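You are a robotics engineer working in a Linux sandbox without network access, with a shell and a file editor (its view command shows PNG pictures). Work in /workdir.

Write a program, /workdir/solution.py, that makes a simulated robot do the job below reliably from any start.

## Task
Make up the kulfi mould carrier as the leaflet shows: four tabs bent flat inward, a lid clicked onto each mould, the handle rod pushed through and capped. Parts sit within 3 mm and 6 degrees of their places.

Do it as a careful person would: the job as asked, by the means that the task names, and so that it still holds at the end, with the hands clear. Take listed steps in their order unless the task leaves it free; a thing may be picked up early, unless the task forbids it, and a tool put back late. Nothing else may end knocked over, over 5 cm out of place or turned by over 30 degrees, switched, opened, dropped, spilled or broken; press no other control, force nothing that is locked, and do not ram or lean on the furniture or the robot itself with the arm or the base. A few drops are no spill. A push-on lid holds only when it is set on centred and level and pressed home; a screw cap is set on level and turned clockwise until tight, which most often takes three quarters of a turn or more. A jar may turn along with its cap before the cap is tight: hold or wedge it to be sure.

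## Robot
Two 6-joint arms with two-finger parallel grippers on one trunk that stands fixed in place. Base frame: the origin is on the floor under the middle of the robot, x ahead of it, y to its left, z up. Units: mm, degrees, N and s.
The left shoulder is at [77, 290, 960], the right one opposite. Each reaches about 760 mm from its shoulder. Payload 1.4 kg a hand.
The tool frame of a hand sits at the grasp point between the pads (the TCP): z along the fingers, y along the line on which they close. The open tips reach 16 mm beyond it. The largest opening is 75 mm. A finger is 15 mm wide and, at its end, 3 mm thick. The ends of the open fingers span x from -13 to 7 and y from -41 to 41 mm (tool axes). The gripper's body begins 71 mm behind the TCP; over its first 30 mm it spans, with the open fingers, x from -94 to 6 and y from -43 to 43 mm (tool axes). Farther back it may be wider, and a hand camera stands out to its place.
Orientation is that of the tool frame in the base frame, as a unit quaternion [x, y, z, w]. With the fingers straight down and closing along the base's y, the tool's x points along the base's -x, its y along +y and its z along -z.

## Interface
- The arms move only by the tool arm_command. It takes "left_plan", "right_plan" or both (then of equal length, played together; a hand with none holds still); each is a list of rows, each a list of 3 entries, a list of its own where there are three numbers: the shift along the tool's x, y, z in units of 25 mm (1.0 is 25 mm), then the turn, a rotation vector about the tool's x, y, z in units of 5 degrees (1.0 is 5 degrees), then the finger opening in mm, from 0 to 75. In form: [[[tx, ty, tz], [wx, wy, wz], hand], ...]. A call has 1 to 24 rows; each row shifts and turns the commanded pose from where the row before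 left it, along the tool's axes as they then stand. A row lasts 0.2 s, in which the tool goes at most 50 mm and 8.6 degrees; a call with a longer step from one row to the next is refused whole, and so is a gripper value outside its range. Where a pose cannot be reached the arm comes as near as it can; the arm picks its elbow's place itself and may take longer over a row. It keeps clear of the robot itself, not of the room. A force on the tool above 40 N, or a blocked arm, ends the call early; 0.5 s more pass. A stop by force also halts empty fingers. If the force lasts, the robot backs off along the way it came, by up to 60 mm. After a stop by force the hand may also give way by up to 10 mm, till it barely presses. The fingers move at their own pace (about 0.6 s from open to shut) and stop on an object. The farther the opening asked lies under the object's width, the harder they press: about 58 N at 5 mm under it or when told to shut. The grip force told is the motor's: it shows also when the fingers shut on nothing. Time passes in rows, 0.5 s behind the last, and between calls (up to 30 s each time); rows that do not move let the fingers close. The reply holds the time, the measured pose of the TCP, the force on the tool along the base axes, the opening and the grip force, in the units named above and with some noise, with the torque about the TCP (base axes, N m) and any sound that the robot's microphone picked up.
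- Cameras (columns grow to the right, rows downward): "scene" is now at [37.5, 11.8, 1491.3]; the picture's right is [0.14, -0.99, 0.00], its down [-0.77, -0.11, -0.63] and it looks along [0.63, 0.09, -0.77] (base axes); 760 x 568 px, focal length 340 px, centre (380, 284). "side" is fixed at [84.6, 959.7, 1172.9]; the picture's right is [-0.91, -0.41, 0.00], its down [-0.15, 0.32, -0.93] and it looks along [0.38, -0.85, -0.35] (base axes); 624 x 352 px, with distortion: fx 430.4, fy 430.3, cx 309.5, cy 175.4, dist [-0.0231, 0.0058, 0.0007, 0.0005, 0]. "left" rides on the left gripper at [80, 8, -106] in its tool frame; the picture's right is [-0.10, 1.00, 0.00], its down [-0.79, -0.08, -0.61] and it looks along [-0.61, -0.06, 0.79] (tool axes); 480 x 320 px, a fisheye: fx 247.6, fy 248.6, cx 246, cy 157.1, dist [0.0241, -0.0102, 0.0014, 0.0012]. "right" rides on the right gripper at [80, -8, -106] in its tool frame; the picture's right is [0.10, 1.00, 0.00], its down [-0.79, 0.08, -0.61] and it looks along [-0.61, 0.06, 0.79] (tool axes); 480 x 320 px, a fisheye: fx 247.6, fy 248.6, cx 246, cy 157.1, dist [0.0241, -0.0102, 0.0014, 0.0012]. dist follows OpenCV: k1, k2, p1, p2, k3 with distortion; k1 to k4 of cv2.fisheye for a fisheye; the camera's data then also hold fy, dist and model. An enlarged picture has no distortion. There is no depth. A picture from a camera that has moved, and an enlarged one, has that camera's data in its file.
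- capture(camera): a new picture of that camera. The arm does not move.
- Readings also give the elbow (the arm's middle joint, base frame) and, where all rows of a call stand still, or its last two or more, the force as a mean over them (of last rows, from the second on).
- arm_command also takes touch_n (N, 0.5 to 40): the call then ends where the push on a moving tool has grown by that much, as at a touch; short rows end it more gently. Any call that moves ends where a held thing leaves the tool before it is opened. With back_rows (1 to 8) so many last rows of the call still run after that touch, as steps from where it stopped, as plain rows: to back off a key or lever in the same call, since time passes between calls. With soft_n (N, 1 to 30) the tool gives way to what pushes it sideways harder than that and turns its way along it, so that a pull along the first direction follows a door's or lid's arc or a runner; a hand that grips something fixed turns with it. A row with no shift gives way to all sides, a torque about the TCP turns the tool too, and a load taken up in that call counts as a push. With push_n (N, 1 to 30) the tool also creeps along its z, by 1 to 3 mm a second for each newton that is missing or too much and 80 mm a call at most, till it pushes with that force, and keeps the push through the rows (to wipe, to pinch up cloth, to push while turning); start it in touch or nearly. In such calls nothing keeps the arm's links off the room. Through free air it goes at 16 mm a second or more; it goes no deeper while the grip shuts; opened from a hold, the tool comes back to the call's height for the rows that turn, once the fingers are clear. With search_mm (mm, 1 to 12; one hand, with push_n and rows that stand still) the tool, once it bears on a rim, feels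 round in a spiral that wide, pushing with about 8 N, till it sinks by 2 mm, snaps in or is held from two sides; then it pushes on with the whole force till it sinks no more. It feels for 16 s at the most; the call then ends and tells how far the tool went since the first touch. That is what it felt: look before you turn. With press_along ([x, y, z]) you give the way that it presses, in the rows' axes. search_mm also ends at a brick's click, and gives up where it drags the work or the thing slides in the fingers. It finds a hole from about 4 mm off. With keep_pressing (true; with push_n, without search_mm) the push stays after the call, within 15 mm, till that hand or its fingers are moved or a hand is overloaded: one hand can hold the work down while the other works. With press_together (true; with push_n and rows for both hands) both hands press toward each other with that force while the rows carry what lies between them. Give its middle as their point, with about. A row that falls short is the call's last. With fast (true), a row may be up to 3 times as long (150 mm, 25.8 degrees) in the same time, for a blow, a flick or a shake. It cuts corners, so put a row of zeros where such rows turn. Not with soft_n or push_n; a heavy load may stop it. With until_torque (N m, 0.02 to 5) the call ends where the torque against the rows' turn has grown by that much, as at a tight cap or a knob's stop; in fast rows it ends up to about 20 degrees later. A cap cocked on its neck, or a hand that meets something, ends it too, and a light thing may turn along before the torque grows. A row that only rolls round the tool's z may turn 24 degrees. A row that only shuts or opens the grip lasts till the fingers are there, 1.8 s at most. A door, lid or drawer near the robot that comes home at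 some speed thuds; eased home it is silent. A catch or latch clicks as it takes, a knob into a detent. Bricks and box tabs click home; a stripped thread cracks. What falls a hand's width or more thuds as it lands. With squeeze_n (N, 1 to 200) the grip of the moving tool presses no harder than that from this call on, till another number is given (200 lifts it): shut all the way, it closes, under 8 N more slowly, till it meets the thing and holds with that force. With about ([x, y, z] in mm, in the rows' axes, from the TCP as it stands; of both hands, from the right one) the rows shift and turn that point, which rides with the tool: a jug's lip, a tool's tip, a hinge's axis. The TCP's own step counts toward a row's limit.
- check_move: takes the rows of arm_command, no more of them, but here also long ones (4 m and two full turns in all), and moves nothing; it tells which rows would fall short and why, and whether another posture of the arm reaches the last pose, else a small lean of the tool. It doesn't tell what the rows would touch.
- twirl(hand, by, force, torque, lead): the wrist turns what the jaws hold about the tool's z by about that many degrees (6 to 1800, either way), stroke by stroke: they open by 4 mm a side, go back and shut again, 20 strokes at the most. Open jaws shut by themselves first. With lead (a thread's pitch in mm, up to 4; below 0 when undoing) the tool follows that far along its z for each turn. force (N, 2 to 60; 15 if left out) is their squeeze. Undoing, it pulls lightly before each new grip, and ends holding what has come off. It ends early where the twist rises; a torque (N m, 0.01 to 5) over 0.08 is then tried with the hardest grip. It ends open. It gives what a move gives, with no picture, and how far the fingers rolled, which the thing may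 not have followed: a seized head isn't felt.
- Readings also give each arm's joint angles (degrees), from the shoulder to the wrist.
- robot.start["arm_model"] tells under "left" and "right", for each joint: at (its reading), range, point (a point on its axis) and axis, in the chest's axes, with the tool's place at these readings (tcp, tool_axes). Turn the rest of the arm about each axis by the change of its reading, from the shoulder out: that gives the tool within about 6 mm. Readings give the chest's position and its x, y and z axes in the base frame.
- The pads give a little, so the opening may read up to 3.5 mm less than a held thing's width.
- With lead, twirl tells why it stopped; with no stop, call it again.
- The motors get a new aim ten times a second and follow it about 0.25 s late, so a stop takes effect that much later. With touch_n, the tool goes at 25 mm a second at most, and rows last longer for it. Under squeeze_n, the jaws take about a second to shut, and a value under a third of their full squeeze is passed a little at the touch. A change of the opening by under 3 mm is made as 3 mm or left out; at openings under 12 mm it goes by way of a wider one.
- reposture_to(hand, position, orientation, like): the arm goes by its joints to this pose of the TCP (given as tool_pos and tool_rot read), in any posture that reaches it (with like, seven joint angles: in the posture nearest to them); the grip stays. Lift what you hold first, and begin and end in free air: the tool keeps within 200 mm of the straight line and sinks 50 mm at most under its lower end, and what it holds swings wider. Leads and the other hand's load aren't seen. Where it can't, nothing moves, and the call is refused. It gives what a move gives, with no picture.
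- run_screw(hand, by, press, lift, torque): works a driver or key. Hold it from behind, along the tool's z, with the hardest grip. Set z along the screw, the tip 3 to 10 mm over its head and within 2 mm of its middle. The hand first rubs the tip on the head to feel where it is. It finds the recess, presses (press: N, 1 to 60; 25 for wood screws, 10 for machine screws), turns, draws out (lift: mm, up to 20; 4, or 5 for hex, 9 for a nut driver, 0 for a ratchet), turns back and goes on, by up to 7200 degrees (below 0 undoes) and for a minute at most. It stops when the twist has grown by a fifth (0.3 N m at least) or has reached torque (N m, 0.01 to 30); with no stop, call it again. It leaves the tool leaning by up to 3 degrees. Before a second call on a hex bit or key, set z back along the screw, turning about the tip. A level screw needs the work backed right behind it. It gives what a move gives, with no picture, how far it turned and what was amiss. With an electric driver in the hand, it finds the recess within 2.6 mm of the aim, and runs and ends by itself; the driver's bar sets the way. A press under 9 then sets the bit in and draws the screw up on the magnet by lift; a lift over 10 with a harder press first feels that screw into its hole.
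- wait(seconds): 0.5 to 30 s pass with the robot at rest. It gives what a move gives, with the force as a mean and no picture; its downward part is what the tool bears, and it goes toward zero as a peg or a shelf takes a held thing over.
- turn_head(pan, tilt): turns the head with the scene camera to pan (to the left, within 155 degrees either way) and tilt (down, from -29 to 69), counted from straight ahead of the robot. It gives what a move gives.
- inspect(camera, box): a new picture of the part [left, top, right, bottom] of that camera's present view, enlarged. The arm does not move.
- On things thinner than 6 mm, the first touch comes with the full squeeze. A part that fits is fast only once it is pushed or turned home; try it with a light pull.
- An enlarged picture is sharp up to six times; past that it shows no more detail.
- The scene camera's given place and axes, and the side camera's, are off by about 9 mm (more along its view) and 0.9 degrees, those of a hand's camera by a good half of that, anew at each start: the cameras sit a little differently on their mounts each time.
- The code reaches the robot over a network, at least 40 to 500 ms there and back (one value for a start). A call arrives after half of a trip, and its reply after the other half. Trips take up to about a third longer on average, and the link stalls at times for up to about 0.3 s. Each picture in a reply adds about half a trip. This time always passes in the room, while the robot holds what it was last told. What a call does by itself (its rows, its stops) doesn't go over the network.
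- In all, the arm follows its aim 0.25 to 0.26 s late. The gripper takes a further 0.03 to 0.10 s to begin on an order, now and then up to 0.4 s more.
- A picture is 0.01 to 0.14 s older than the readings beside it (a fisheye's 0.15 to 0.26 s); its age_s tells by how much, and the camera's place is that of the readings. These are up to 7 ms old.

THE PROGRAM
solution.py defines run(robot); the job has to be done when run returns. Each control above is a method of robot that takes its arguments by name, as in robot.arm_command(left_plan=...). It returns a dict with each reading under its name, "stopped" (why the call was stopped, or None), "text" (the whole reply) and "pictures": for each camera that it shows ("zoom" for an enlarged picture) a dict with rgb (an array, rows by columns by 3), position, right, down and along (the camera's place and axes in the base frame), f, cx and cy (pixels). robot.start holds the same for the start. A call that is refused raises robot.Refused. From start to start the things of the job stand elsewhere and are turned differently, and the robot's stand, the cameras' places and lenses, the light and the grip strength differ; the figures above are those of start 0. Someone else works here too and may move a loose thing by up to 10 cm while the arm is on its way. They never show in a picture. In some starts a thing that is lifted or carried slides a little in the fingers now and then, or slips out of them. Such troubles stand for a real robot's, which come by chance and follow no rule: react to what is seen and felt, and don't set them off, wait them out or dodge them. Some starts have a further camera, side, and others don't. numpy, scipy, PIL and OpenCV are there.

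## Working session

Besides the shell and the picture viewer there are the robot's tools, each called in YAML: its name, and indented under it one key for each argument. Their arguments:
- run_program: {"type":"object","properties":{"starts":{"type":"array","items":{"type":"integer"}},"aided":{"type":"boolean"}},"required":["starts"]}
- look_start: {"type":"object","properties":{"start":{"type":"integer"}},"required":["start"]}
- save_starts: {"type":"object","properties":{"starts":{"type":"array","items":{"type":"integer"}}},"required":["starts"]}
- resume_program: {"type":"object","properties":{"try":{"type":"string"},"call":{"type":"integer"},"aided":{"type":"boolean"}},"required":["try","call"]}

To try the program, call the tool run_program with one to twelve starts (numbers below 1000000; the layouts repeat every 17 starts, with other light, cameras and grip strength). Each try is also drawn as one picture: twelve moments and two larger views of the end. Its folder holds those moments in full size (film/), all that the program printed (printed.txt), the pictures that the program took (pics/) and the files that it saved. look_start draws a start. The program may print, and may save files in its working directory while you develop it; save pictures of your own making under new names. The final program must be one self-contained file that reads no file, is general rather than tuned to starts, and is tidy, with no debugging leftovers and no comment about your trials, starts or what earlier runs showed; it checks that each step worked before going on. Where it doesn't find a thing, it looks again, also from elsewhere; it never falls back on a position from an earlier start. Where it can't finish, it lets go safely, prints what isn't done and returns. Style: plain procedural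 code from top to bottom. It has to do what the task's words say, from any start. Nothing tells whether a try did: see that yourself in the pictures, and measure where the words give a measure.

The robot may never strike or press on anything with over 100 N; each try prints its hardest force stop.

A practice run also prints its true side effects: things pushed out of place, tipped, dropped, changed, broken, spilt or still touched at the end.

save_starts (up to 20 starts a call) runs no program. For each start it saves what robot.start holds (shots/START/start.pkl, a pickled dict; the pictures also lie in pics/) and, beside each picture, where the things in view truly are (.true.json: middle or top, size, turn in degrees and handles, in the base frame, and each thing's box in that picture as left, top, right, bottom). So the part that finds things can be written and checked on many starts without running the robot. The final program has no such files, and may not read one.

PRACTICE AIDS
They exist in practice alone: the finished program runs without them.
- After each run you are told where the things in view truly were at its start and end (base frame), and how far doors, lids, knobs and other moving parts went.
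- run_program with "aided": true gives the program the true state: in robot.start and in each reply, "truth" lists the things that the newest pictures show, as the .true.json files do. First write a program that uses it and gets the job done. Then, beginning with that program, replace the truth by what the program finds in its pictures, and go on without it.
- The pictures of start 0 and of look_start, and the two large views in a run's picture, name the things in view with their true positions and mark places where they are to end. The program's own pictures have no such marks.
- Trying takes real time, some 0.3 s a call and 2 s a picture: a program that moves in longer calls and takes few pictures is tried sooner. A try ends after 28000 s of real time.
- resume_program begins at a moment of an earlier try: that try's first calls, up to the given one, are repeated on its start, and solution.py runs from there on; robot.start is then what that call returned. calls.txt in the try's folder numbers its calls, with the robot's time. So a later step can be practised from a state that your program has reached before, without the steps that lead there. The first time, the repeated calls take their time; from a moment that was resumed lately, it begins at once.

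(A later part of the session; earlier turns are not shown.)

```bash
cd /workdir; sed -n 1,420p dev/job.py
```

```text
# ---------------------------------------------------------------- making room to work

def distance_to(things, kind, pose, most):
    return room_for(solids_of(things), placed(pose, SKINS[kind]), most)


def finished_carrier(spot):
    parts = [("pan", (0, 0, 0)), ("plate", (0, 0, DECK))] + [(kind, (x, y, z)) for x, y in HOLES for kind, z in (("mould", 2), ("lid", 79))]
    return [{"kind": kind, "pose": spot @ frame(None, p)} for kind, p in parts]


def free_places(w, thing):
    """Places on the table where a thing can wait, the handiest first."""
    others = [t for t in w["things"] if t is not thing]
    clear, carrier = solids_of(others), solids_of(finished_carrier(w["spot"]))
    places = []
    for x in np.arange(max(w["front"], 335), 560, 20):
        for y in range(-400, 500, 20):
            P = upright(x, y)
            body = placed(P, SKINS[thing["kind"]][::3])
            behind = x > w["spot"][0, 3] and abs(y - w["spot"][1, 3]) < 230
            room = min(room_for(clear, body, 45), room_for(carrier, body, 70) - 25)
            if room > 20 and not behind:
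                cost = (45 - room) / 10 + max(0, min(reach_of(arm, P) for arm in w["arms"].values()) - 400) / 25
                places.append((cost + gap(P, thing["pose"])[0] / 300, P))
    return [P for _, P in sorted(places, key=lambda p: p[0])]


def plan_aside(w, thing, suits=None):
    """A plan to set a thing at a free place, one that suits if that is given."""
    arms = [arm for arm in w["arms"].values() if plan_carry(w, arm, thing, [])["merit"] > POOR]
    if not arms and not thing.get("awkward"):
        thing["awkward"] = True
        return plan_aside(w, thing, suits)
    places = [P for P in (free_places(w, thing) if arms else []) if any(reach_of(arm, P) < 600 for arm in arms)]
    plans = []
    for P in places:
        if len(plans) < 4 and (suits is None or suits(P)):
            plan = best_plan(plan_carry(w, arm, thing, [P]) for arm in arms)
            plans += [dict(plan, merit=plan["merit"] - len(plans))] if plan["merit"] > POOR else []
    return best_plan(plans)


def plan_drag(w, arm, thing):
    """A way to nip a lid or cap that lies too far off for a full grip, and to draw it nearer along the table."""
    field, best, radius = solids_of(w["things"], [thing]), {"merit": POOR}, PROFILES[thing["kind"]][0][0]
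    width, (options, spins) = HANDLING[thing["kind"]][2] + 1, grasps(thing["kind"], True)
    for shallow, cost in ((-0.1, 0), (0.1, 0.5), (0.25, 2), (0.35, 4)):
        for G in [shifted(G, (-6.5 - shallow * radius, 0, 0)) for G, _ in options[6:]]:
            score, pose = best_spin(arm, field, [thing["pose"]], G, spins, width, (0, 15, 45), best["merit"] + cost)
            for way in [-far * pose[:3, :3] @ turn([0, 0, a])[0] for far in (70, 45) for a in (0, -25, 25, -50, 50)] if score > POOR else ():
                poses = [shifted(pose @ G, way / 2)] + above(shifted(pose @ G, way), (0, 45))
                room = min(room_for(field, placed(shifted(pose, t * way), SKINS[thing["kind"]])) for t in (0.25, 0.5, 0.75, 1))
                if room > 5 and score - cost > best["merit"] and merit(arm, field, poses, hand_skin(width)) > score - 3:
                    best = {"merit": score - cost, "arm": arm, "thing": thing, "pose": pose, "grasp": G, "way": way}
    return best


def drag_nearer(w, plan):
    arm, thing, G = plan["arm"], plan["thing"], plan["grasp"]
    size, _, width, hover = HANDLING[thing["kind"]]
    log("DRAG", arm["side"], "%.1f" % plan["merit"], thing["pose"][:3, 3], plan["way"], G[:3, 3], (plan["pose"] @ G)[:3, 2])
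    thing["pose"] = plan["pose"]
    hover_over(w, arm, thing, shifted(thing["pose"] @ G, hover * UP), width + 1)
    T = thing["pose"] @ G
    arrive(w, arm, shifted(T, 20 * UP), 1.0, 3.0)
    arrive(w, arm, T, 1.0, 1.0, 5.0)
    grip(w, arm, 0.8 * size)
    log("nipped", arm["width"], way_to(arm, T))
    glide(w, arm, shifted(T, plan["way"] + 2 * UP), 6.0)
    thing.update(pose=shifted(thing["pose"], -way_to(arm, T) * [1, 1, 0]), doubt=6, unseen=0)
    arm["hover"] = None
    grip(w, arm, width + 1)
    glide(w, arm, shifted(hand_pose(arm), hover * UP))


def clear_away(w, things, suits=None):
    """Sets one of things at a free place that suits, or else draws one to where it can be taken. Returns whether it did."""
    plan = best_plan(plan_aside(w, t, suits) for t in things)
    if plan["merit"] > POOR:
        take(w, plan)
        set_down(w, plan["arm"], plan["goal"])
        return True
    stuck = [t for t in things if t["kind"] != "mould" and all(plan_carry(w, arm, t, [])["merit"] <= POOR for arm in w["arms"].values())]
    plan = best_plan(plan_drag(w, arm, t) for t in stuck for arm in w["arms"].values())
    if plan["merit"] > POOR:
        drag_nearer(w, plan)
    return plan["merit"] > POOR


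def choose_spot(w):
    """Where to build: within both arms' reach, with the pan along y and few things in the way."""
    fixed = [t for t in w["things"] if t["kind"] in ("block", "cradle", "rod", "cover", "plate")]
    best = (np.inf, None)
    for x in range(400, 451, 10):
        for y in range(60, 201, 10):
            spot = upright(x, y, TABLE, 90)
            room = min(distance_to(fixed, "pan", spot, 40), distance_to(fixed, "plate", shifted(spot, DECK * UP), 40))
            cost = len(crowding(w, spot)) + max(0, 25 - room) / 2 + max(0, x - y - 315) / 4
            cost += max(0, np.hypot(x - 27, y + 358) - 620) / 20 + max(0, w["front"] + 40 - x) / 12
            best = min(best, (cost, spot), key=lambda b: b[0])
    return best[1]


def crowding(w, spot):
    found = []
    for t in loose(w, "lid", "cap", "mould"):
        outside = np.abs(apply(inv(spot), t["pose"][:3, 3]))[:2] - [111, 62]
        if np.linalg.norm(np.maximum(outside, 0)) < {"lid": 38, "cap": 30, "mould": 55}[t["kind"]]:
            found.append(t)
    return found


def shut_in(w, spot):
    """The things that the finished carrier would make hard to take."""
    fixed = [t for t in w["things"] if t["kind"] in ("block", "cradle", "rod", "cover", "leaflet", "beam", "bottle")]
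    found = []
    for t in loose(w, "lid", "cap", "mould"):
        if gap(t["pose"], spot)[0] < 300:
            free, hemmed = [best_plan(plan_carry(dict(w, things=fixed + more), arm, t, []) for arm in w["arms"].values())["merit"]
                            for more in ([], finished_carrier(spot))]
            found += [t] if hemmed < min(free - 4, 0) else []
    return found


def place_pan(w):
    if carrier_built(w):
        return
    w["spot"] = w["spot"] if "spot" in w else choose_spot(w)
    while True:
        crowd = crowding(w, w["spot"]) or shut_in(w, w["spot"])
        if not crowd:
            break
        if not clear_away(w, crowd):
            raise Trouble("no way to move what stands where the pan has to go")
    pan = one(w, "pan")
    if all(np.any(np.array(gap(spun(pan["pose"], a), w["spot"])) > [12, 4]) for a in (0, 180)):
        plan = plan_carry(w, w["arms"]["left"], pan, [w["spot"]])
        if plan["merit"] <= POOR:
            raise Trouble("no way to move the pan")
        take(w, plan)
        set_down(w, plan["arm"], plan["goal"])


# ---------------------------------------------------------------- the plate

ON_TABLE = [3, 3, 0.2, 0.05, 0.05, 1.5]


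def attach(w, thing, seat):
    """Makes a thing part of the carrier, at seat in the plate's frame."""
    thing["seat"] = seat
    drop(w, thing)
    w["things"].append(thing)
    follow_plate(w)


def follow_plate(w):
    for thing in w["things"]:
        if "seat" in thing:
            thing["pose"] = one(w, "plate")["pose"] @ thing["seat"]


def look_at_carrier(w, arm):
    plate = one(w, "plate")
    view = look(w, arm, [(plate, ON_TABLE)])
    follow_plate(w)
    if plate["match"] < 0.5 and plate["seen"] > 20:
        raise Trouble("the carrier is not where it was")
    return view


def find_carrier(w):
    """Finds the carrier from the head, near its place or else farther off. Returns the picture."""
    plate = one(w, "plate")
    last = plate["pose"]
    view = head_look(w, [(plate, ON_TABLE)], 14)
    if plate["match"] < 0.6:
        wide = head_zoom(w, cloud(apply(last, SKINS["plate"][:, :3]), 110))
        poses = [upright(0, 0, last[2, 3], heading(last) + a) for a in range(-32, 33, 4)]
        tried = []
        for guess in candidates([wide], w["head"], "plate", poses, around(last, 120), 3, 6, 10):
            plate["pose"] = guess["pose"]
            follow_plate(w)
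            adjust([wide], w["head"], STILL, [(plate, ON_TABLE)], w["things"] + in_the_way(w), (6, 4, 3, 2, 1.5))
            tried.append((plate["match"] * min(plate["seen"], 100), plate["pose"]))
        plate["pose"] = max(tried, key=lambda t: t[0])[1]
        follow_plate(w)
        view = head_look(w, [(plate, ON_TABLE)])
    plate["pose"] = plate["pose"] if plate["match"] > 0.5 else last
    follow_plate(w)
    if plate["match"] <= 0.5:
        raise Trouble("the carrier is not to be seen")
    return view


def join_plate(w):
    pan, plate = one(w, "pan"), one(w, "plate")
    p = plate["pose"][:3, 3]
    p = p + (p - w["head"][:3, 3]) * (TABLE + DECK - p[2]) / (p[2] - w["head"][2, 3])
    plate["pose"] = upright(*p, heading(plate["pose"]))
    pan["outline"], pan["solids"] = pan_outline(), SOLIDS["pan"][:4]
    attach(w, pan, frame(None, (0, 0, -DECK)))
    for x, y in TABS:
        attach(w, {"kind": "tab", "bend": 0, "fast": False, "rounds": 0}, upright(x, y, -1, 0 if x < 0 else 180))


def feel_for_slots(w, arm, T, along):
    """Lowers the plate onto the tabs and rubs it to and fro till they come through its slots."""
    top = shifted(T, 17 * UP)
    bear(w, arm, [wound_up(arm, top)], 3)
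    for side in (0, 4, -4, 8, -8):
        if short_of(arm, T) > 15:
            bear(w, arm, [wound_up(arm, shifted(top, side * along), -3 * UP)], 2)
            log("sweep", side, difference(hand_pose(arm), T))
    return short_of(arm, T) <= 15


def fit_plate(w):
    arm, pan, plate = w["arms"]["left"], one(w, "pan"), one(w, "plate")
    if carrier_built(w):
        return
    plan = plan_carry(w, arm, plate, [shifted(pan["pose"], DECK * UP)], [pan])
    if plan["merit"] <= POOR:
        raise Trouble("no way to take the plate")
    if gap(plan["goal"], pan["pose"])[1] > 90:
        pan["pose"] = spun(pan["pose"], 180)
    take(w, plan)
    head_look(w, [(pan, STANDING)])
    if pan["match"] < 0.6:
        raise Trouble("the pan is not where it was")
    travel(w, arm, shifted(hand_for(arm, pan["pose"]), (DECK + 42) * UP))
    look(w, arm)
    for _ in range(4):
        arrive(w, arm, shifted(hand_for(arm, pan["pose"]), (DECK + 30) * UP), 2.0, 3.0)
        head_look(w, [(plate, [4, 4, 0.7, 2, 2, 3]), (pan, [0.5, 0.5, 0.05, 0.01, 0.01, 0.3])])
        if min(plate["match"], pan["match"]) < 0.55:
            raise Trouble("the plate is not over the pan")
        arm["hold"] = inv(hand_pose(arm)) @ plate["pose"]
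        T = shifted(hand_for(arm, pan["pose"]), DECK * UP)
        arrive(w, arm, shifted(T, 26 * UP), 0.5, 2.0)
        if feel_for_slots(w, arm, T, pan["pose"][:3, 0]):
            break
        bear(w, arm, [wound_up(arm, shifted(T, 33 * UP))], 6)
    else:
        raise Trouble("the plate does not go over the tabs")
    bear(w, arm, [wound_up(arm, T), wound_up(arm, T, -4 * UP)], 4)
    log("home", difference(hand_pose(arm), T))
    let_go(w, arm, shifted(pan["pose"], DECK * UP))
    head_look(w, [(plate, [3, 3, 5, 2, 2, 2]), (pan, ON_TABLE)])
    miss = difference(plate["pose"], shifted(pan["pose"], DECK * UP))
    if plate["match"] < 0.6 or np.linalg.norm(miss[:3]) > 5 or np.linalg.norm(miss[3:]) > 2:
        raise Trouble("the plate does not lie flat on the pan")
    join_plate(w)


# ---------------------------------------------------------------- the tabs

def set_bend(w, tab, angle):
    tab["seat"], tab["bend"] = tab["seat"] @ frame(turn([0, angle - tab["bend"], 0])), angle
    follow_plate(w)


def bent(tab, angle):
    """The tab's frame if it were bent by angle; at 0, x points inward along the plate."""
    return tab["pose"] @ frame(turn([0, angle - tab["bend"], 0]))


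def fingertips_at(R, point):
    """A hand whose lowest finger corner is at the height of point, with the finger ends around it."""
    return frame(R, np.array(point) - R @ [6 * min(1.0, 2 * abs(R[2, 0])), 0, 16])


def tab_approach(tab, G, lean):
    """The open hand around an upright tab, leaning inward by lean."""
    return shifted(bent(tab, lean) @ G, -14.6 * np.tan(np.radians(lean - tab["bend"])) * bent(tab, 0)[:3, 0])


def plan_twist(w, arm, tab):
    field, outward = solids_of(w["things"], [tab]), np.sign(tab["seat"][1, 3] * tab["seat"][1, 1])
    best = {"merit": POOR}
    for lean, twist, cost in ((0, 50, 0), (12, 50, 0.5), (25, 50, 1.5), (0, 38, 3)):
        for azimuth, tilt in [(a, t) for a in (-90, 90) for t in (0, 5, 10, 15, 35, 40, 45, 50)]:
            G = fingertips_at(hand_axes(azimuth, tilt), (0, 2 * outward, 9))
            points, beat = hand_skin(16), best["merit"] + cost
            points = points[points[:, 2] < -10]
            poses = above(tab_approach(tab, G, lean + tab["bend"]), (0, 20, 45))
            score = merit(arm, field, poses, points, beat)
            if score > POOR:
                poses = [bent(tab, a) @ G for a in (25, twist)] + [bent(tab, twist) @ shifted(G, 26 * UP)]
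                score = min(score, merit(arm, field, poses, points * [1, 0.85, 1, 1], beat) + 2)
            if score - cost > best["merit"] and score > POOR + 2:
                best = {"merit": score - cost, "arm": arm, "grasp": G, "lean": lean + tab["bend"], "twist": twist}
    return best


def twist_tab(w, tab):
    """Grips a tab by its faces and turns it over, as far as the plate leaves room for the fingers."""
    plan = best_plan(plan_twist(w, arm, tab) for arm in w["arms"].values())
    if plan["merit"] <= POOR:
        raise Trouble("no way to grip a tab")
    arm, G = plan["arm"], plan["grasp"]
    log("twist", arm["side"], "%.1f" % plan["merit"], plan["lean"], plan["twist"], G[:3, 2])
    park(w, other_arm(w, arm))
    travel(w, arm, shifted(tab_approach(tab, G, plan["lean"]), 45 * UP), 16)
    look_at_carrier(w, arm)
    T = tab_approach(tab, G, plan["lean"])
    arrive(w, arm, shifted(T, 20 * UP), 1.5, 4.0)
    arrive(w, arm, T, 1.0, 1.0, 6.0)
    grip(w, arm, 0)
    bear(w, arm, [wound_up(arm, bent(tab, a) @ G, -1.5 * UP) for a in np.linspace(plan["lean"], plan["twist"], 10)], 13)
    log("twisted", difference(hand_pose(arm), bent(tab, plan["twist"]) @ G), arm["force"])
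    set_bend(w, tab, plan["twist"])
    relax(w, arm)
    grip(w, arm, 8)
    bear(w, arm, [wound_up(arm, tab["pose"] @ shifted(G, 26 * UP))])


def plan_poke(w, arm, point, without):
    """The best way to bring the shut fingertips down on point."""
    field, best = solids_of(w["things"], without), {"merit": POOR}
    for tilt in (0, 10, 20, 30, 40):
        G = fingertips_at(hand_axes(0, tilt), (0, 0, 0))
        score, pose = best_spin(arm, field, [frame(None, point)], G, range(0, 360, 15), 0, (8, 20, 45), best["merit"] + tilt / 10)
        if score - tilt / 10 > best["merit"]:
            best = {"merit": score - tilt / 10, "arm": arm, "pose": pose @ G}
    return best


def poke(w, point, without, clear, force):
    """Presses down on a point of the carrier with the shut fingertips, from clear mm above. Returns whether it snapped."""
    plan, plate = best_plan(plan_poke(w, arm, point, without) for arm in w["arms"].values()), one(w, "plate")
    if plan["merit"] <= POOR:
        raise Trouble("no way to press on a %s" % without[0]["kind"])
    arm, G = plan["arm"], inv(plate["pose"]) @ plan["pose"]
    log("poke", arm["side"], "%.1f" % plan["merit"], plan["pose"][:3, 2], plan["pose"][:3, 0])
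    park(w, other_arm(w, arm))
    travel(w, arm, shifted(plan["pose"], 45 * UP), 0)
    look_at_carrier(w, arm)
    T = plate["pose"] @ G
    arrive(w, arm, shifted(T, clear * UP), 1.0, 2.0)
    w["heard"] = ""
    bear(w, arm, [wound_up(arm, T)], 4)
    snapped = pulse(w, [(arm, T, -force * UP, apply(T, (3, 0, 16)))])
    log("pressed", difference(hand_pose(arm), T), arm["force"], snapped)
    bear(w, arm, [wound_up(arm, shifted(T, 45 * UP))], 12)
    return snapped


def flatten_tab(w, tab):
    under_tip = np.clip(22 * np.sin(np.radians(tab["bend"])) - 3.5, 9, 15)
    poke(w, apply(bent(tab, 0), (under_tip, 0, 3)), [tab], 18, 19)
    set_bend(w, tab, 90)


def seen_bend(view, camera, tab):
    """The bend of a tab that a picture bears out best, or 0 if it shows none."""
    nudges = np.array([(x, y, z) for x in (-1, 0, 1) for y in (-1, 0, 1) for z in (-1, 0, 1)], float)
    poses = {a: shifted(bent(tab, a) @ frame(None, (0, 0, -1.5)), 4.5 * np.sin(np.radians(a)) * UP) for a in range(30, 91, 10)}
    support = {a: scan(view, camera, {"kind": "tab", "pose": P}, nudges, 0.8).max() for a, P in poses.items()}
    log("tab seen", np.array(list(support.values())))
    return max(support, key=support.get) if max(support.values()) > 0.13 else 0


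def bend_tabs(w):
    while True:
        tabs = [t for t in all_of(w, "tab") if not t["fast"] and t["rounds"] < 4]
        if not tabs:
            return
        for tab in tabs:
            if tab["bend"] < 35:
                twist_tab(w, tab)
            if tab["bend"] < 90:
                flatten_tab(w, tab)
        park_both(w)
        view = find_carrier(w)
        for tab in tabs:
            angle = seen_bend(view, w["head"], tab)
            tab["fast"], tab["rounds"] = angle >= 80, tab["rounds"] + 1
            set_bend(w, tab, 90 if tab["fast"] else angle)


# ---------------------------------------------------------------- what sits on the carrier

MOULD_SEATS = [frame(None, (x, y, 2 - DECK)) for x, y in HOLES]
LID_SEATS = [frame(None, (x, y, 79 - DECK)) for x, y in HOLES]


def rod_seat(w):
    """Where the rod ends up in the plate's frame, with its head to the left."""
    s = np.sign(one(w, "plate")["pose"][1, 0])
    return frame(turn([0, 0, 90 + 90 * s]) @ turn([0, 90, 0]), (s * (EAR + 1), 0, EYE))


def cap_seat(w):
    return rod_seat(w) @ frame(None, (0, 0, 2 * EAR + 3))


def seated(w, kind, seat):
    return next((t for t in all_of(w, kind) if "seat" in t and gap(t["seat"], seat)[0] < 22), None)


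def seen_at(w, view, kind, seat):
    """The seat, near the given one, at which a picture from the head shows a part of a kind, or None."""
    plate, known, level = one(w, "plate"), seated(w, kind, seat), kind in ("rod", "cap")
    thing = {"kind": kind, "pose": plate["pose"] @ seat}
    blockers = [t for t in w["things"] if "seat" in t and t is not known] + [plate] + in_the_way(w)
    spread, reaches = ([0.3, 1.5, 6, 0.5, 0.1, 0.1], (8, 6, 4, 3, 2, 1)) if level else ([2, 2, 0.1, 0.01, 0.01, 0.01], (4, 3, 2, 1.5, 1))
    adjust([view], w["head"], STILL, [(thing, spread)], blockers, reaches)
    off = apply(inv(plate["pose"] @ seat), thing["pose"][:3, 3])
    shown = thing["match"] > 0.62 and np.hypot(*off[:2]) < 4.5 and (kind == "rod" or has_its_colour([view], w["head"], thing, blockers))
    log("seat", kind, shown, "%.2f/%d" % (thing["match"], thing["seen"]), off)
    return seat @ frame(None, off) if shown else None


def review(w):
    """Checks from the head which parts sit on the carrier. Returns the kinds of those that were wrongly thought to."""
    park_both(w)
```

```bash
cd /workdir; cat dev/main.py; cat dev/brief.sh dev/seg.sh dev/lib.py dev/devrun.py dev/exp.py dev/build.sh
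```

```text
# ---------------------------------------------------------------- when something has gone amiss

def back_out(w, arm):
    """Takes a hand back the way it came, to where it last stood in free air."""
    if arm["load"] and not still_held(arm):
        arm["load"] = None
    if not arm["load"] and arm["grip"] < 16 and arm["width"] > 0.5:
        grip(w, arm, arm["width"] + 8)
    if arm["hover"] is not None and gap(arm["hover"], hand_pose(arm))[0] > 8:
        glide(w, arm, arm["hover"], 8.0)


def shows(views, camera, thing, blockers):
    """Whether the pictures show a thing at or near its place; it is moved to fit."""
    seen = dict(thing)
    adjust(views, camera, STILL, [(seen, np.minimum(SPREADS.get(thing["kind"], STANDING), 4))], blockers, [5, 4, 3, 2, 1.5, 1.5])
    if seen["match"] > 0.6:
        thing["pose"] = seen["pose"]
    return seen["match"] > 0.6 or seen["seen"] < 10


def all_found(w):
    return all(missing(w, kind) <= 0 for kind in COUNTS)


def search_by_hand(w):
    """Looks for missing parts with the hands' cameras, from above each stretch of the table."""
    for side, y, roll in (("left", 160, 70), ("left", 330, 0), ("left", 470, 0), ("right", -10, -70), ("right", -190, 0)):
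        arm = w["arms"][side]
        T = frame(hand_axes(np.degrees(np.arctan2(y - 300 * SIDES[side], 380)), 8, roll), (440, y, 985))
        if not all_found(w) and hand_room(arm, solids_of(w["things"]), T, hand_skin(75)) > 15:
            park(w, other_arm(w, arm))
            travel(w, arm, T, 75)
            view = look(w, arm)
            add_found(w, [view], hand_camera(arm), (WORK_AREA[0], (y - 220, y + 220)), [hand_body(arm)])
    park_both(w)


def find_pan_and_plate(w, views):
    for kind in ("pan", "plate"):
        known = one(w, kind)
        if not (known and shows(views, w["head"], known, w["things"] + in_the_way(w))):
            drop(w, known)
            w["things"] += [t for t in [find_large(views, w["head"], kind, WORK_AREA, w["things"] + in_the_way(w))] if t]


def survey_again(w):
    """Brings all that is known of the table up to date."""
    park_both(w)
    views, arms = head_tiles(w), in_the_way(w)
    if carrier_built(w):
        review(w)
        for cover in all_of(w, "cover"):
            others = [t for t in w["things"] if t is not cover]
            cover.update(find_large(views, w["head"], "stand", around(cover["pose"], 110), others + arms) or {})
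    else:
        find_pan_and_plate(w, views)
    for thing in loose(w, "mould", "lid", "cap", "rod"):
        if not shows(views, w["head"], thing, w["things"] + arms):
            drop(w, thing)
    add_found(w, views, w["head"], WORK_AREA, arms)
    settle_in_block(w)
    log("surveyed", {k: missing(w, k) for k in COUNTS if missing(w, k)})
    search_by_hand(w)


def free_hands(w):
    """Backs both hands out of the work, sets down what they hold and takes them clear."""
    note_reading(w, w["robot"].wait(seconds=1))
    for arm in w["arms"].values():
        back_out(w, arm)
    for arm in w["arms"].values():
        if arm["load"]:
            park(w, other_arm(w, arm))
            set_down(w, arm, arm["load"]["home"])
    park_both(w)


# ---------------------------------------------------------------- the job

def get_ready(w):
    if "front" not in w:
        first_survey(w)
        log("first", {k: missing(w, k) for k in COUNTS if missing(w, k)})
    for arm in w["arms"].values():
        if not arm["calibrated"]:
            calibrate(w, arm)
            park(w, arm)
    for kind in ("pan", "plate"):
        if missing(w, kind):
            raise Trouble("the %s is not to be seen" % kind)


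def take_stock(w):
    """Looks over the table once the plate has uncovered its stand."""
    if "stock" not in w:
        survey_again(w)
        w["stock"] = True


def left_to_do(w):
    def count(kind):
        return sum("seat" in t and t.get("fast", kind in ("pan", "mould", "rod")) for t in all_of(w, kind))

    steps = [("plate over the tabs", "pan", 1), ("tabs bent flat", "tab", 4), ("moulds in the holes", "mould", 6),
             ("lids clicked on", "lid", 6), ("rod through the eyes", "rod", 1), ("cap clicked on", "cap", 1)]
    return ["%s (%d of %d)" % (name, count(kind), wanted) for name, kind, wanted in steps if count(kind) < wanted]


def run(robot):
    w = new_world(robot)
    for attempt in range(16):
        try:
            if attempt:
                free_hands(w)
            if attempt and "front" in w:
                survey_again(w)
            for step in (get_ready, place_pan, fit_plate, bend_tabs, take_stock, set_moulds, press_lids, push_rod, press_cap):
                step(w)
            break
        except Exception as trouble:
            log("TROUBLE", trouble, _where(trouble))
            print("Taking stock, because %s." % trouble)
    for _ in range(3):
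        try:
            free_hands(w)
            break
        except Exception as trouble:
            print("The hands are not clear yet, because %s." % trouble)
    print("Not done: %s." % "; ".join(left_to_do(w)) if left_to_do(w) else "The carrier is made up.")
#!/bin/bash
# usage: brief.sh run [extra-regex]
grep -E "TAKE|TROUBLE|TEXT|CHECKPOINT|DONE|surveyed|first|stand|real|caught|Error${2:+|$2}" /workdir/runs/$1/notes.txt | grep -v "heard: snap" | sed 's/CHECKPOINT/CK/; s/  */ /g' | cut -c1-170
#!/bin/bash
# usage: seg.sh run from to
awk -F'[][]' -v a=$2 -v b=$3 '$2>=a && $2<=b' /workdir/runs/$1/notes.txt | sed 's/  */ /g; s/\[ /[/g; s/ \]/]/g' | cut -c1-${4:-170}
import sys; sys.path.insert(0,'/workdir/dev')
import os,time
from load import *
for _m in ('base','shape','see','survey','arm','plan','steps','job','main'):
    _f=f'/workdir/dev/{_m}.py'
    if os.path.exists(_f): exec(compile(open(_f).read(),_f,'exec'))
def draw(view,camera,things,blockers=None,up=1,col=(255,0,255)):
    img=cv2.resize(view['rgb'],None,fx=up,fy=up,interpolation=cv2.INTER_CUBIC)
    for t in things:
        M=visible_outline(t,camera[:3,3],things if blockers is None else blockers)
        if not len(M): continue
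        uv,n,g,ok=project(view,camera,M,None)
        for u,v in (uv[ok]+0.5)*up-0.5:
            img[int(round(v)),int(round(u))]=col
    return img
RUNS={k:f'005_start{k}' for k in (1,2,3,4,5,6,9,10,13,14,15,16)}
def truth(L):
    N={'carrier pan':'pan','hole plate':'plate','kulfi mould':'mould','handle rod':'rod','mould lid':'lid','rod cap':'cap'}
    best=max((x[3]['truth'] for x in L if x[3].get('truth')),key=len)
    return [dict(t,kind=N[t['name']]) for t in best if t['name'] in N]
def bestq(r,s):
    from scipy.optimize import least_squares
    P=read_pose(r,s);q0=read_joints(r,s)
    def f(q):
        d=difference(link_frames(s,q)[-1],P)
        return np.r_[d[:3]/0.06,d[3:]/0.06,(q-q0)/0.05]
    return least_squares(f,q0).x
def jac(s,q):
    T=link_frames(s,q)[-1]
    return np.array([difference(link_frames(s,q+0.01*e)[-1],T)/0.01 for e in np.eye(6)]).T
def log(*a): pass
def fake_world(things=()):
    st=pickle.load(open('/workdir/shots/0/start.pkl','rb'))
    class R: start=st
    w=new_world(R);w['things']=list(things)
    for side,arm in w['arms'].items():
        s=SIDES[side];arm['q']=joints_for(side,frame(hand_axes(60*s,12),(200,540*s,1010)))
    w['head']=frame(None,(37,11,1491))
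    return w
def fake_carrier(x,y,yaw=90):
    w=fake_world([{'kind':'pan','pose':upright(x,y,TABLE,yaw)},{'kind':'plate','pose':upright(x,y,TABLE+DECK,yaw)}])
    join_plate(w);return w
def looks(run,name='looks'):
    f=open(f'/workdir/runs/{run}/{name}.pkl','rb');LK=[]
    while True:
        try: LK.append(pickle.load(f))
        except EOFError: return LK
def scatter(series,xl,yl,size=(420,300),title=''):
    im=np.full((size[1],size[0],3),255,np.uint8)
    f=lambda x,y:(int((x-xl[0])/(xl[1]-xl[0])*size[0]),int((yl[1]-y)/(yl[1]-yl[0])*size[1]))
    st=10**np.floor(np.log10(yl[1]-yl[0]))/2
    for y in np.arange(np.ceil(yl[0]/st)*st,yl[1],st):
        cv2.line(im,f(xl[0],y),f(xl[1],y),(200,200,200) if abs(y)>1e-9 else (0,0,0));cv2.putText(im,'%g'%round(y,3),f(xl[0],y),0,0.35,(0,0,0))
    cv2.line(im,f(0,yl[0]),f(0,yl[1]),(0,0,0));cv2.rectangle(im,(0,0),(size[0]-1,size[1]-1),(0,0,0));cv2.putText(im,title,(60,14),0,0.5,(0,0,0))
    for X,Y,c,r in series:
        for x,y in zip(X,Y): cv2.circle(im,f(x,y),r,c,-1)
    return im
def topview(things,title='',s=0.6):
    im=np.full((int(540*s),int(1250*s),3),255,np.uint8)
    px=lambda x,y:(int((760-y)*s),int((810-x)*s))
    for x in (300,400,500,600,700): cv2.line(im,px(x,760),px(x,-490),(225,225,225));cv2.putText(im,str(x),px(x,760),0,0.35,(0,0,0))
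    for y in range(-400,701,100): cv2.line(im,px(280,y),px(810,y),(225,225,225) if y else (160,160,160))
    for t in things:
        for p in t.get('solids') or SOLIDS[t['kind']]:
            P=np.array([px(*c[:2]) for c in apply(t['pose'],p['corners'])])
            col={'mould':(90,90,90),'lid':(230,170,0),'cap':(255,0,0),'rod':(255,0,0),'plate':(0,0,255),'pan':(0,0,0)}.get(t['kind'],(150,110,60))
            H=cv2.convexHull(P)
            cv2.fillPoly(im,[H],col) if t['kind'] in('mould','lid','cap') else cv2.polylines(im,[H],True,col)
    cv2.putText(im,str(title),(30,16),0,0.6,(0,0,0),1);cv2.rectangle(im,(0,0),(im.shape[1]-1,im.shape[0]-1),(0,0,0));return im


import glob as _glob, time as _time, traceback as _tb
np.set_printoptions(precision=2, suppress=True, linewidth=170)
_W = {}
FROM = "*"


def log(*a):
    with open("notes.txt", "a") as f:
        print("[%d]" % _W["w"]["robot"].n, *a, file=f)


def checkpoint(w, name):
    r = w["robot"].wait(seconds=0.5)
    note_reading(w, r)
    key = "%.2f_%.1f_%.1f" % (r["time"], r["left_tool_pos"][0], r["right_tool_pos"][0])
    _pickle.dump({k: v for k, v in w.items() if k != "robot"}, open("ck_%s_%s.pkl" % (name, key), "wb"))
    log("CHECKPOINT", name, key)


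def _where(e):
    return [f.name for f in _tb.extract_tb(e.__traceback__)][1:] if isinstance(e, Trouble) else "".join(_tb.format_exception(e))


_new_world = new_world


def new_world(robot):
    robot = Logged(robot)
    r = robot.start
    if r["time"] < 1:
        w = _new_world(robot)
    else:
        files = sorted(_glob.glob("/workdir/runs/%s/ck_*.pkl" % FROM), key=lambda f: abs(float(f.split("_")[-3]) - r["time"]))
        w = _pickle.load(open(files[0], "rb"))
        _note_reading(w, r)
        for side, arm in w["arms"].items():
            arm.setdefault("calibrated", True)
        for t in all_of(w, "tab"):
            t.setdefault("rounds", 0), t.setdefault("fast", False)
        w["robot"] = robot
    _W["w"] = w
    return w


_place_hand = place_hand


def place_hand(arm, views, things, focus=()):
    before = [f["pose"] for f, _ in focus]
    errors = arm["errors"].copy()
    out = _place_hand(arm, views, things, focus)
    d = difference(hand_pose(arm), modelled_hand(arm, errors))
    log("look", arm["side"][0], "%.2f/%d" % out, d, *["| %s %.2f/%d %s" % (f["kind"], f["match"], f["seen"], difference(f["pose"], b)) for (f, _), b in zip(focus, before)])
    with open("looks.pkl", "ab") as f:
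        _pickle.dump((_W["w"]["robot"].n, dict(arm), [dict(t) for t in things], [dict(t) for t, _ in focus]), f)
    return out


def snap(w, points, arm=None):
    return head_zoom(w, points)


_fit_load = fit_load


def fit_load(arm, views):
    before = arm["hold"]
    out = _fit_load(arm, views)
    log("load", arm["load"]["kind"], "%.2f" % out, difference(inv(before) @ arm["hold"], np.eye(4)))
    return out


_head_look = head_look


def head_look(w, focus, *a, **k):
    for arm in w["arms"].values():
        if arm["load"]:
            carried_thing(arm)
    before = [f["pose"] for f, _ in focus]
    out = _head_look(w, focus, *a, **k)
    log("head", *["| %s %.2f/%d %s" % (f["kind"], f["match"], f["seen"], difference(f["pose"], b)) for (f, _), b in zip(focus, before)])
    with open("heads.pkl", "ab") as f:
        _pickle.dump((_W["w"]["robot"].n, w["head"], [dict(t) for t in w["things"]], [dict(t) for t, _ in focus]), f)
    return out


_note_reading = note_reading


def note_reading(w, reply):
    _note_reading(w, reply)
    for row in reply["text"].split("\n"):
        k = row.split(":")[0]
        if not (k.startswith(("left_", "right_", "chest", "head pan", "time", "stops so far")) or "allow a turn" in k):
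            log("TEXT", row[:200])


_take = take


def take(w, plan):
    G = plan["pose"] @ plan["grasp"]
    log("TAKE", plan["arm"]["side"], plan["thing"]["kind"], plan["pose"][:3, 3].round(), "tilt %.0f merit %.1f" % (np.degrees(np.arccos(-G[2, 2])), plan["merit"]),
        "" if plan["goal"] is None else plan["goal"][:3, 3].round())
    _take(w, plan)


def _stepper(step):
    def wrapped(w):
        n = w["robot"].n
        step(w)
        if w["robot"].n > n:
            checkpoint(w, step.__name__.replace("_", ""))
    return wrapped


get_ready, place_pan, fit_plate, survey_again, set_moulds, press_lids, push_rod = map(_stepper, (get_ready, place_pan, fit_plate, survey_again, set_moulds, press_lids, push_rod))
_run = run


def run(robot):
    t0 = _time.time()
    _run(robot)
    log("real", _time.time() - t0, left_to_do(_W["w"]))


import copy as _copy
_sight_load = sight_load


def sight_load(w, arm, watcher, target, far, before=None):
    carried_thing(arm)
    state = _copy.deepcopy({k: v for k, v in w.items() if k not in ("robot", "wide")})
    out = _sight_load(w, arm, watcher, target, far, before)
    with open("sights.pkl", "ab") as f:
        _pickle.dump((w["robot"].n, state, arm["side"], watcher["side"], target, far, before and before["box"], arm["hold"]), f)
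    return out


FROM = "*"
#!/bin/bash
cd /workdir/dev
cat base.py shape.py see.py survey.py arm.py plan.py steps.py job.py main.py logw.py devrun.py ${1:-exp.py} > ../solution.py
python -c "import ast;ast.parse(open('/workdir/solution.py').read())"
```

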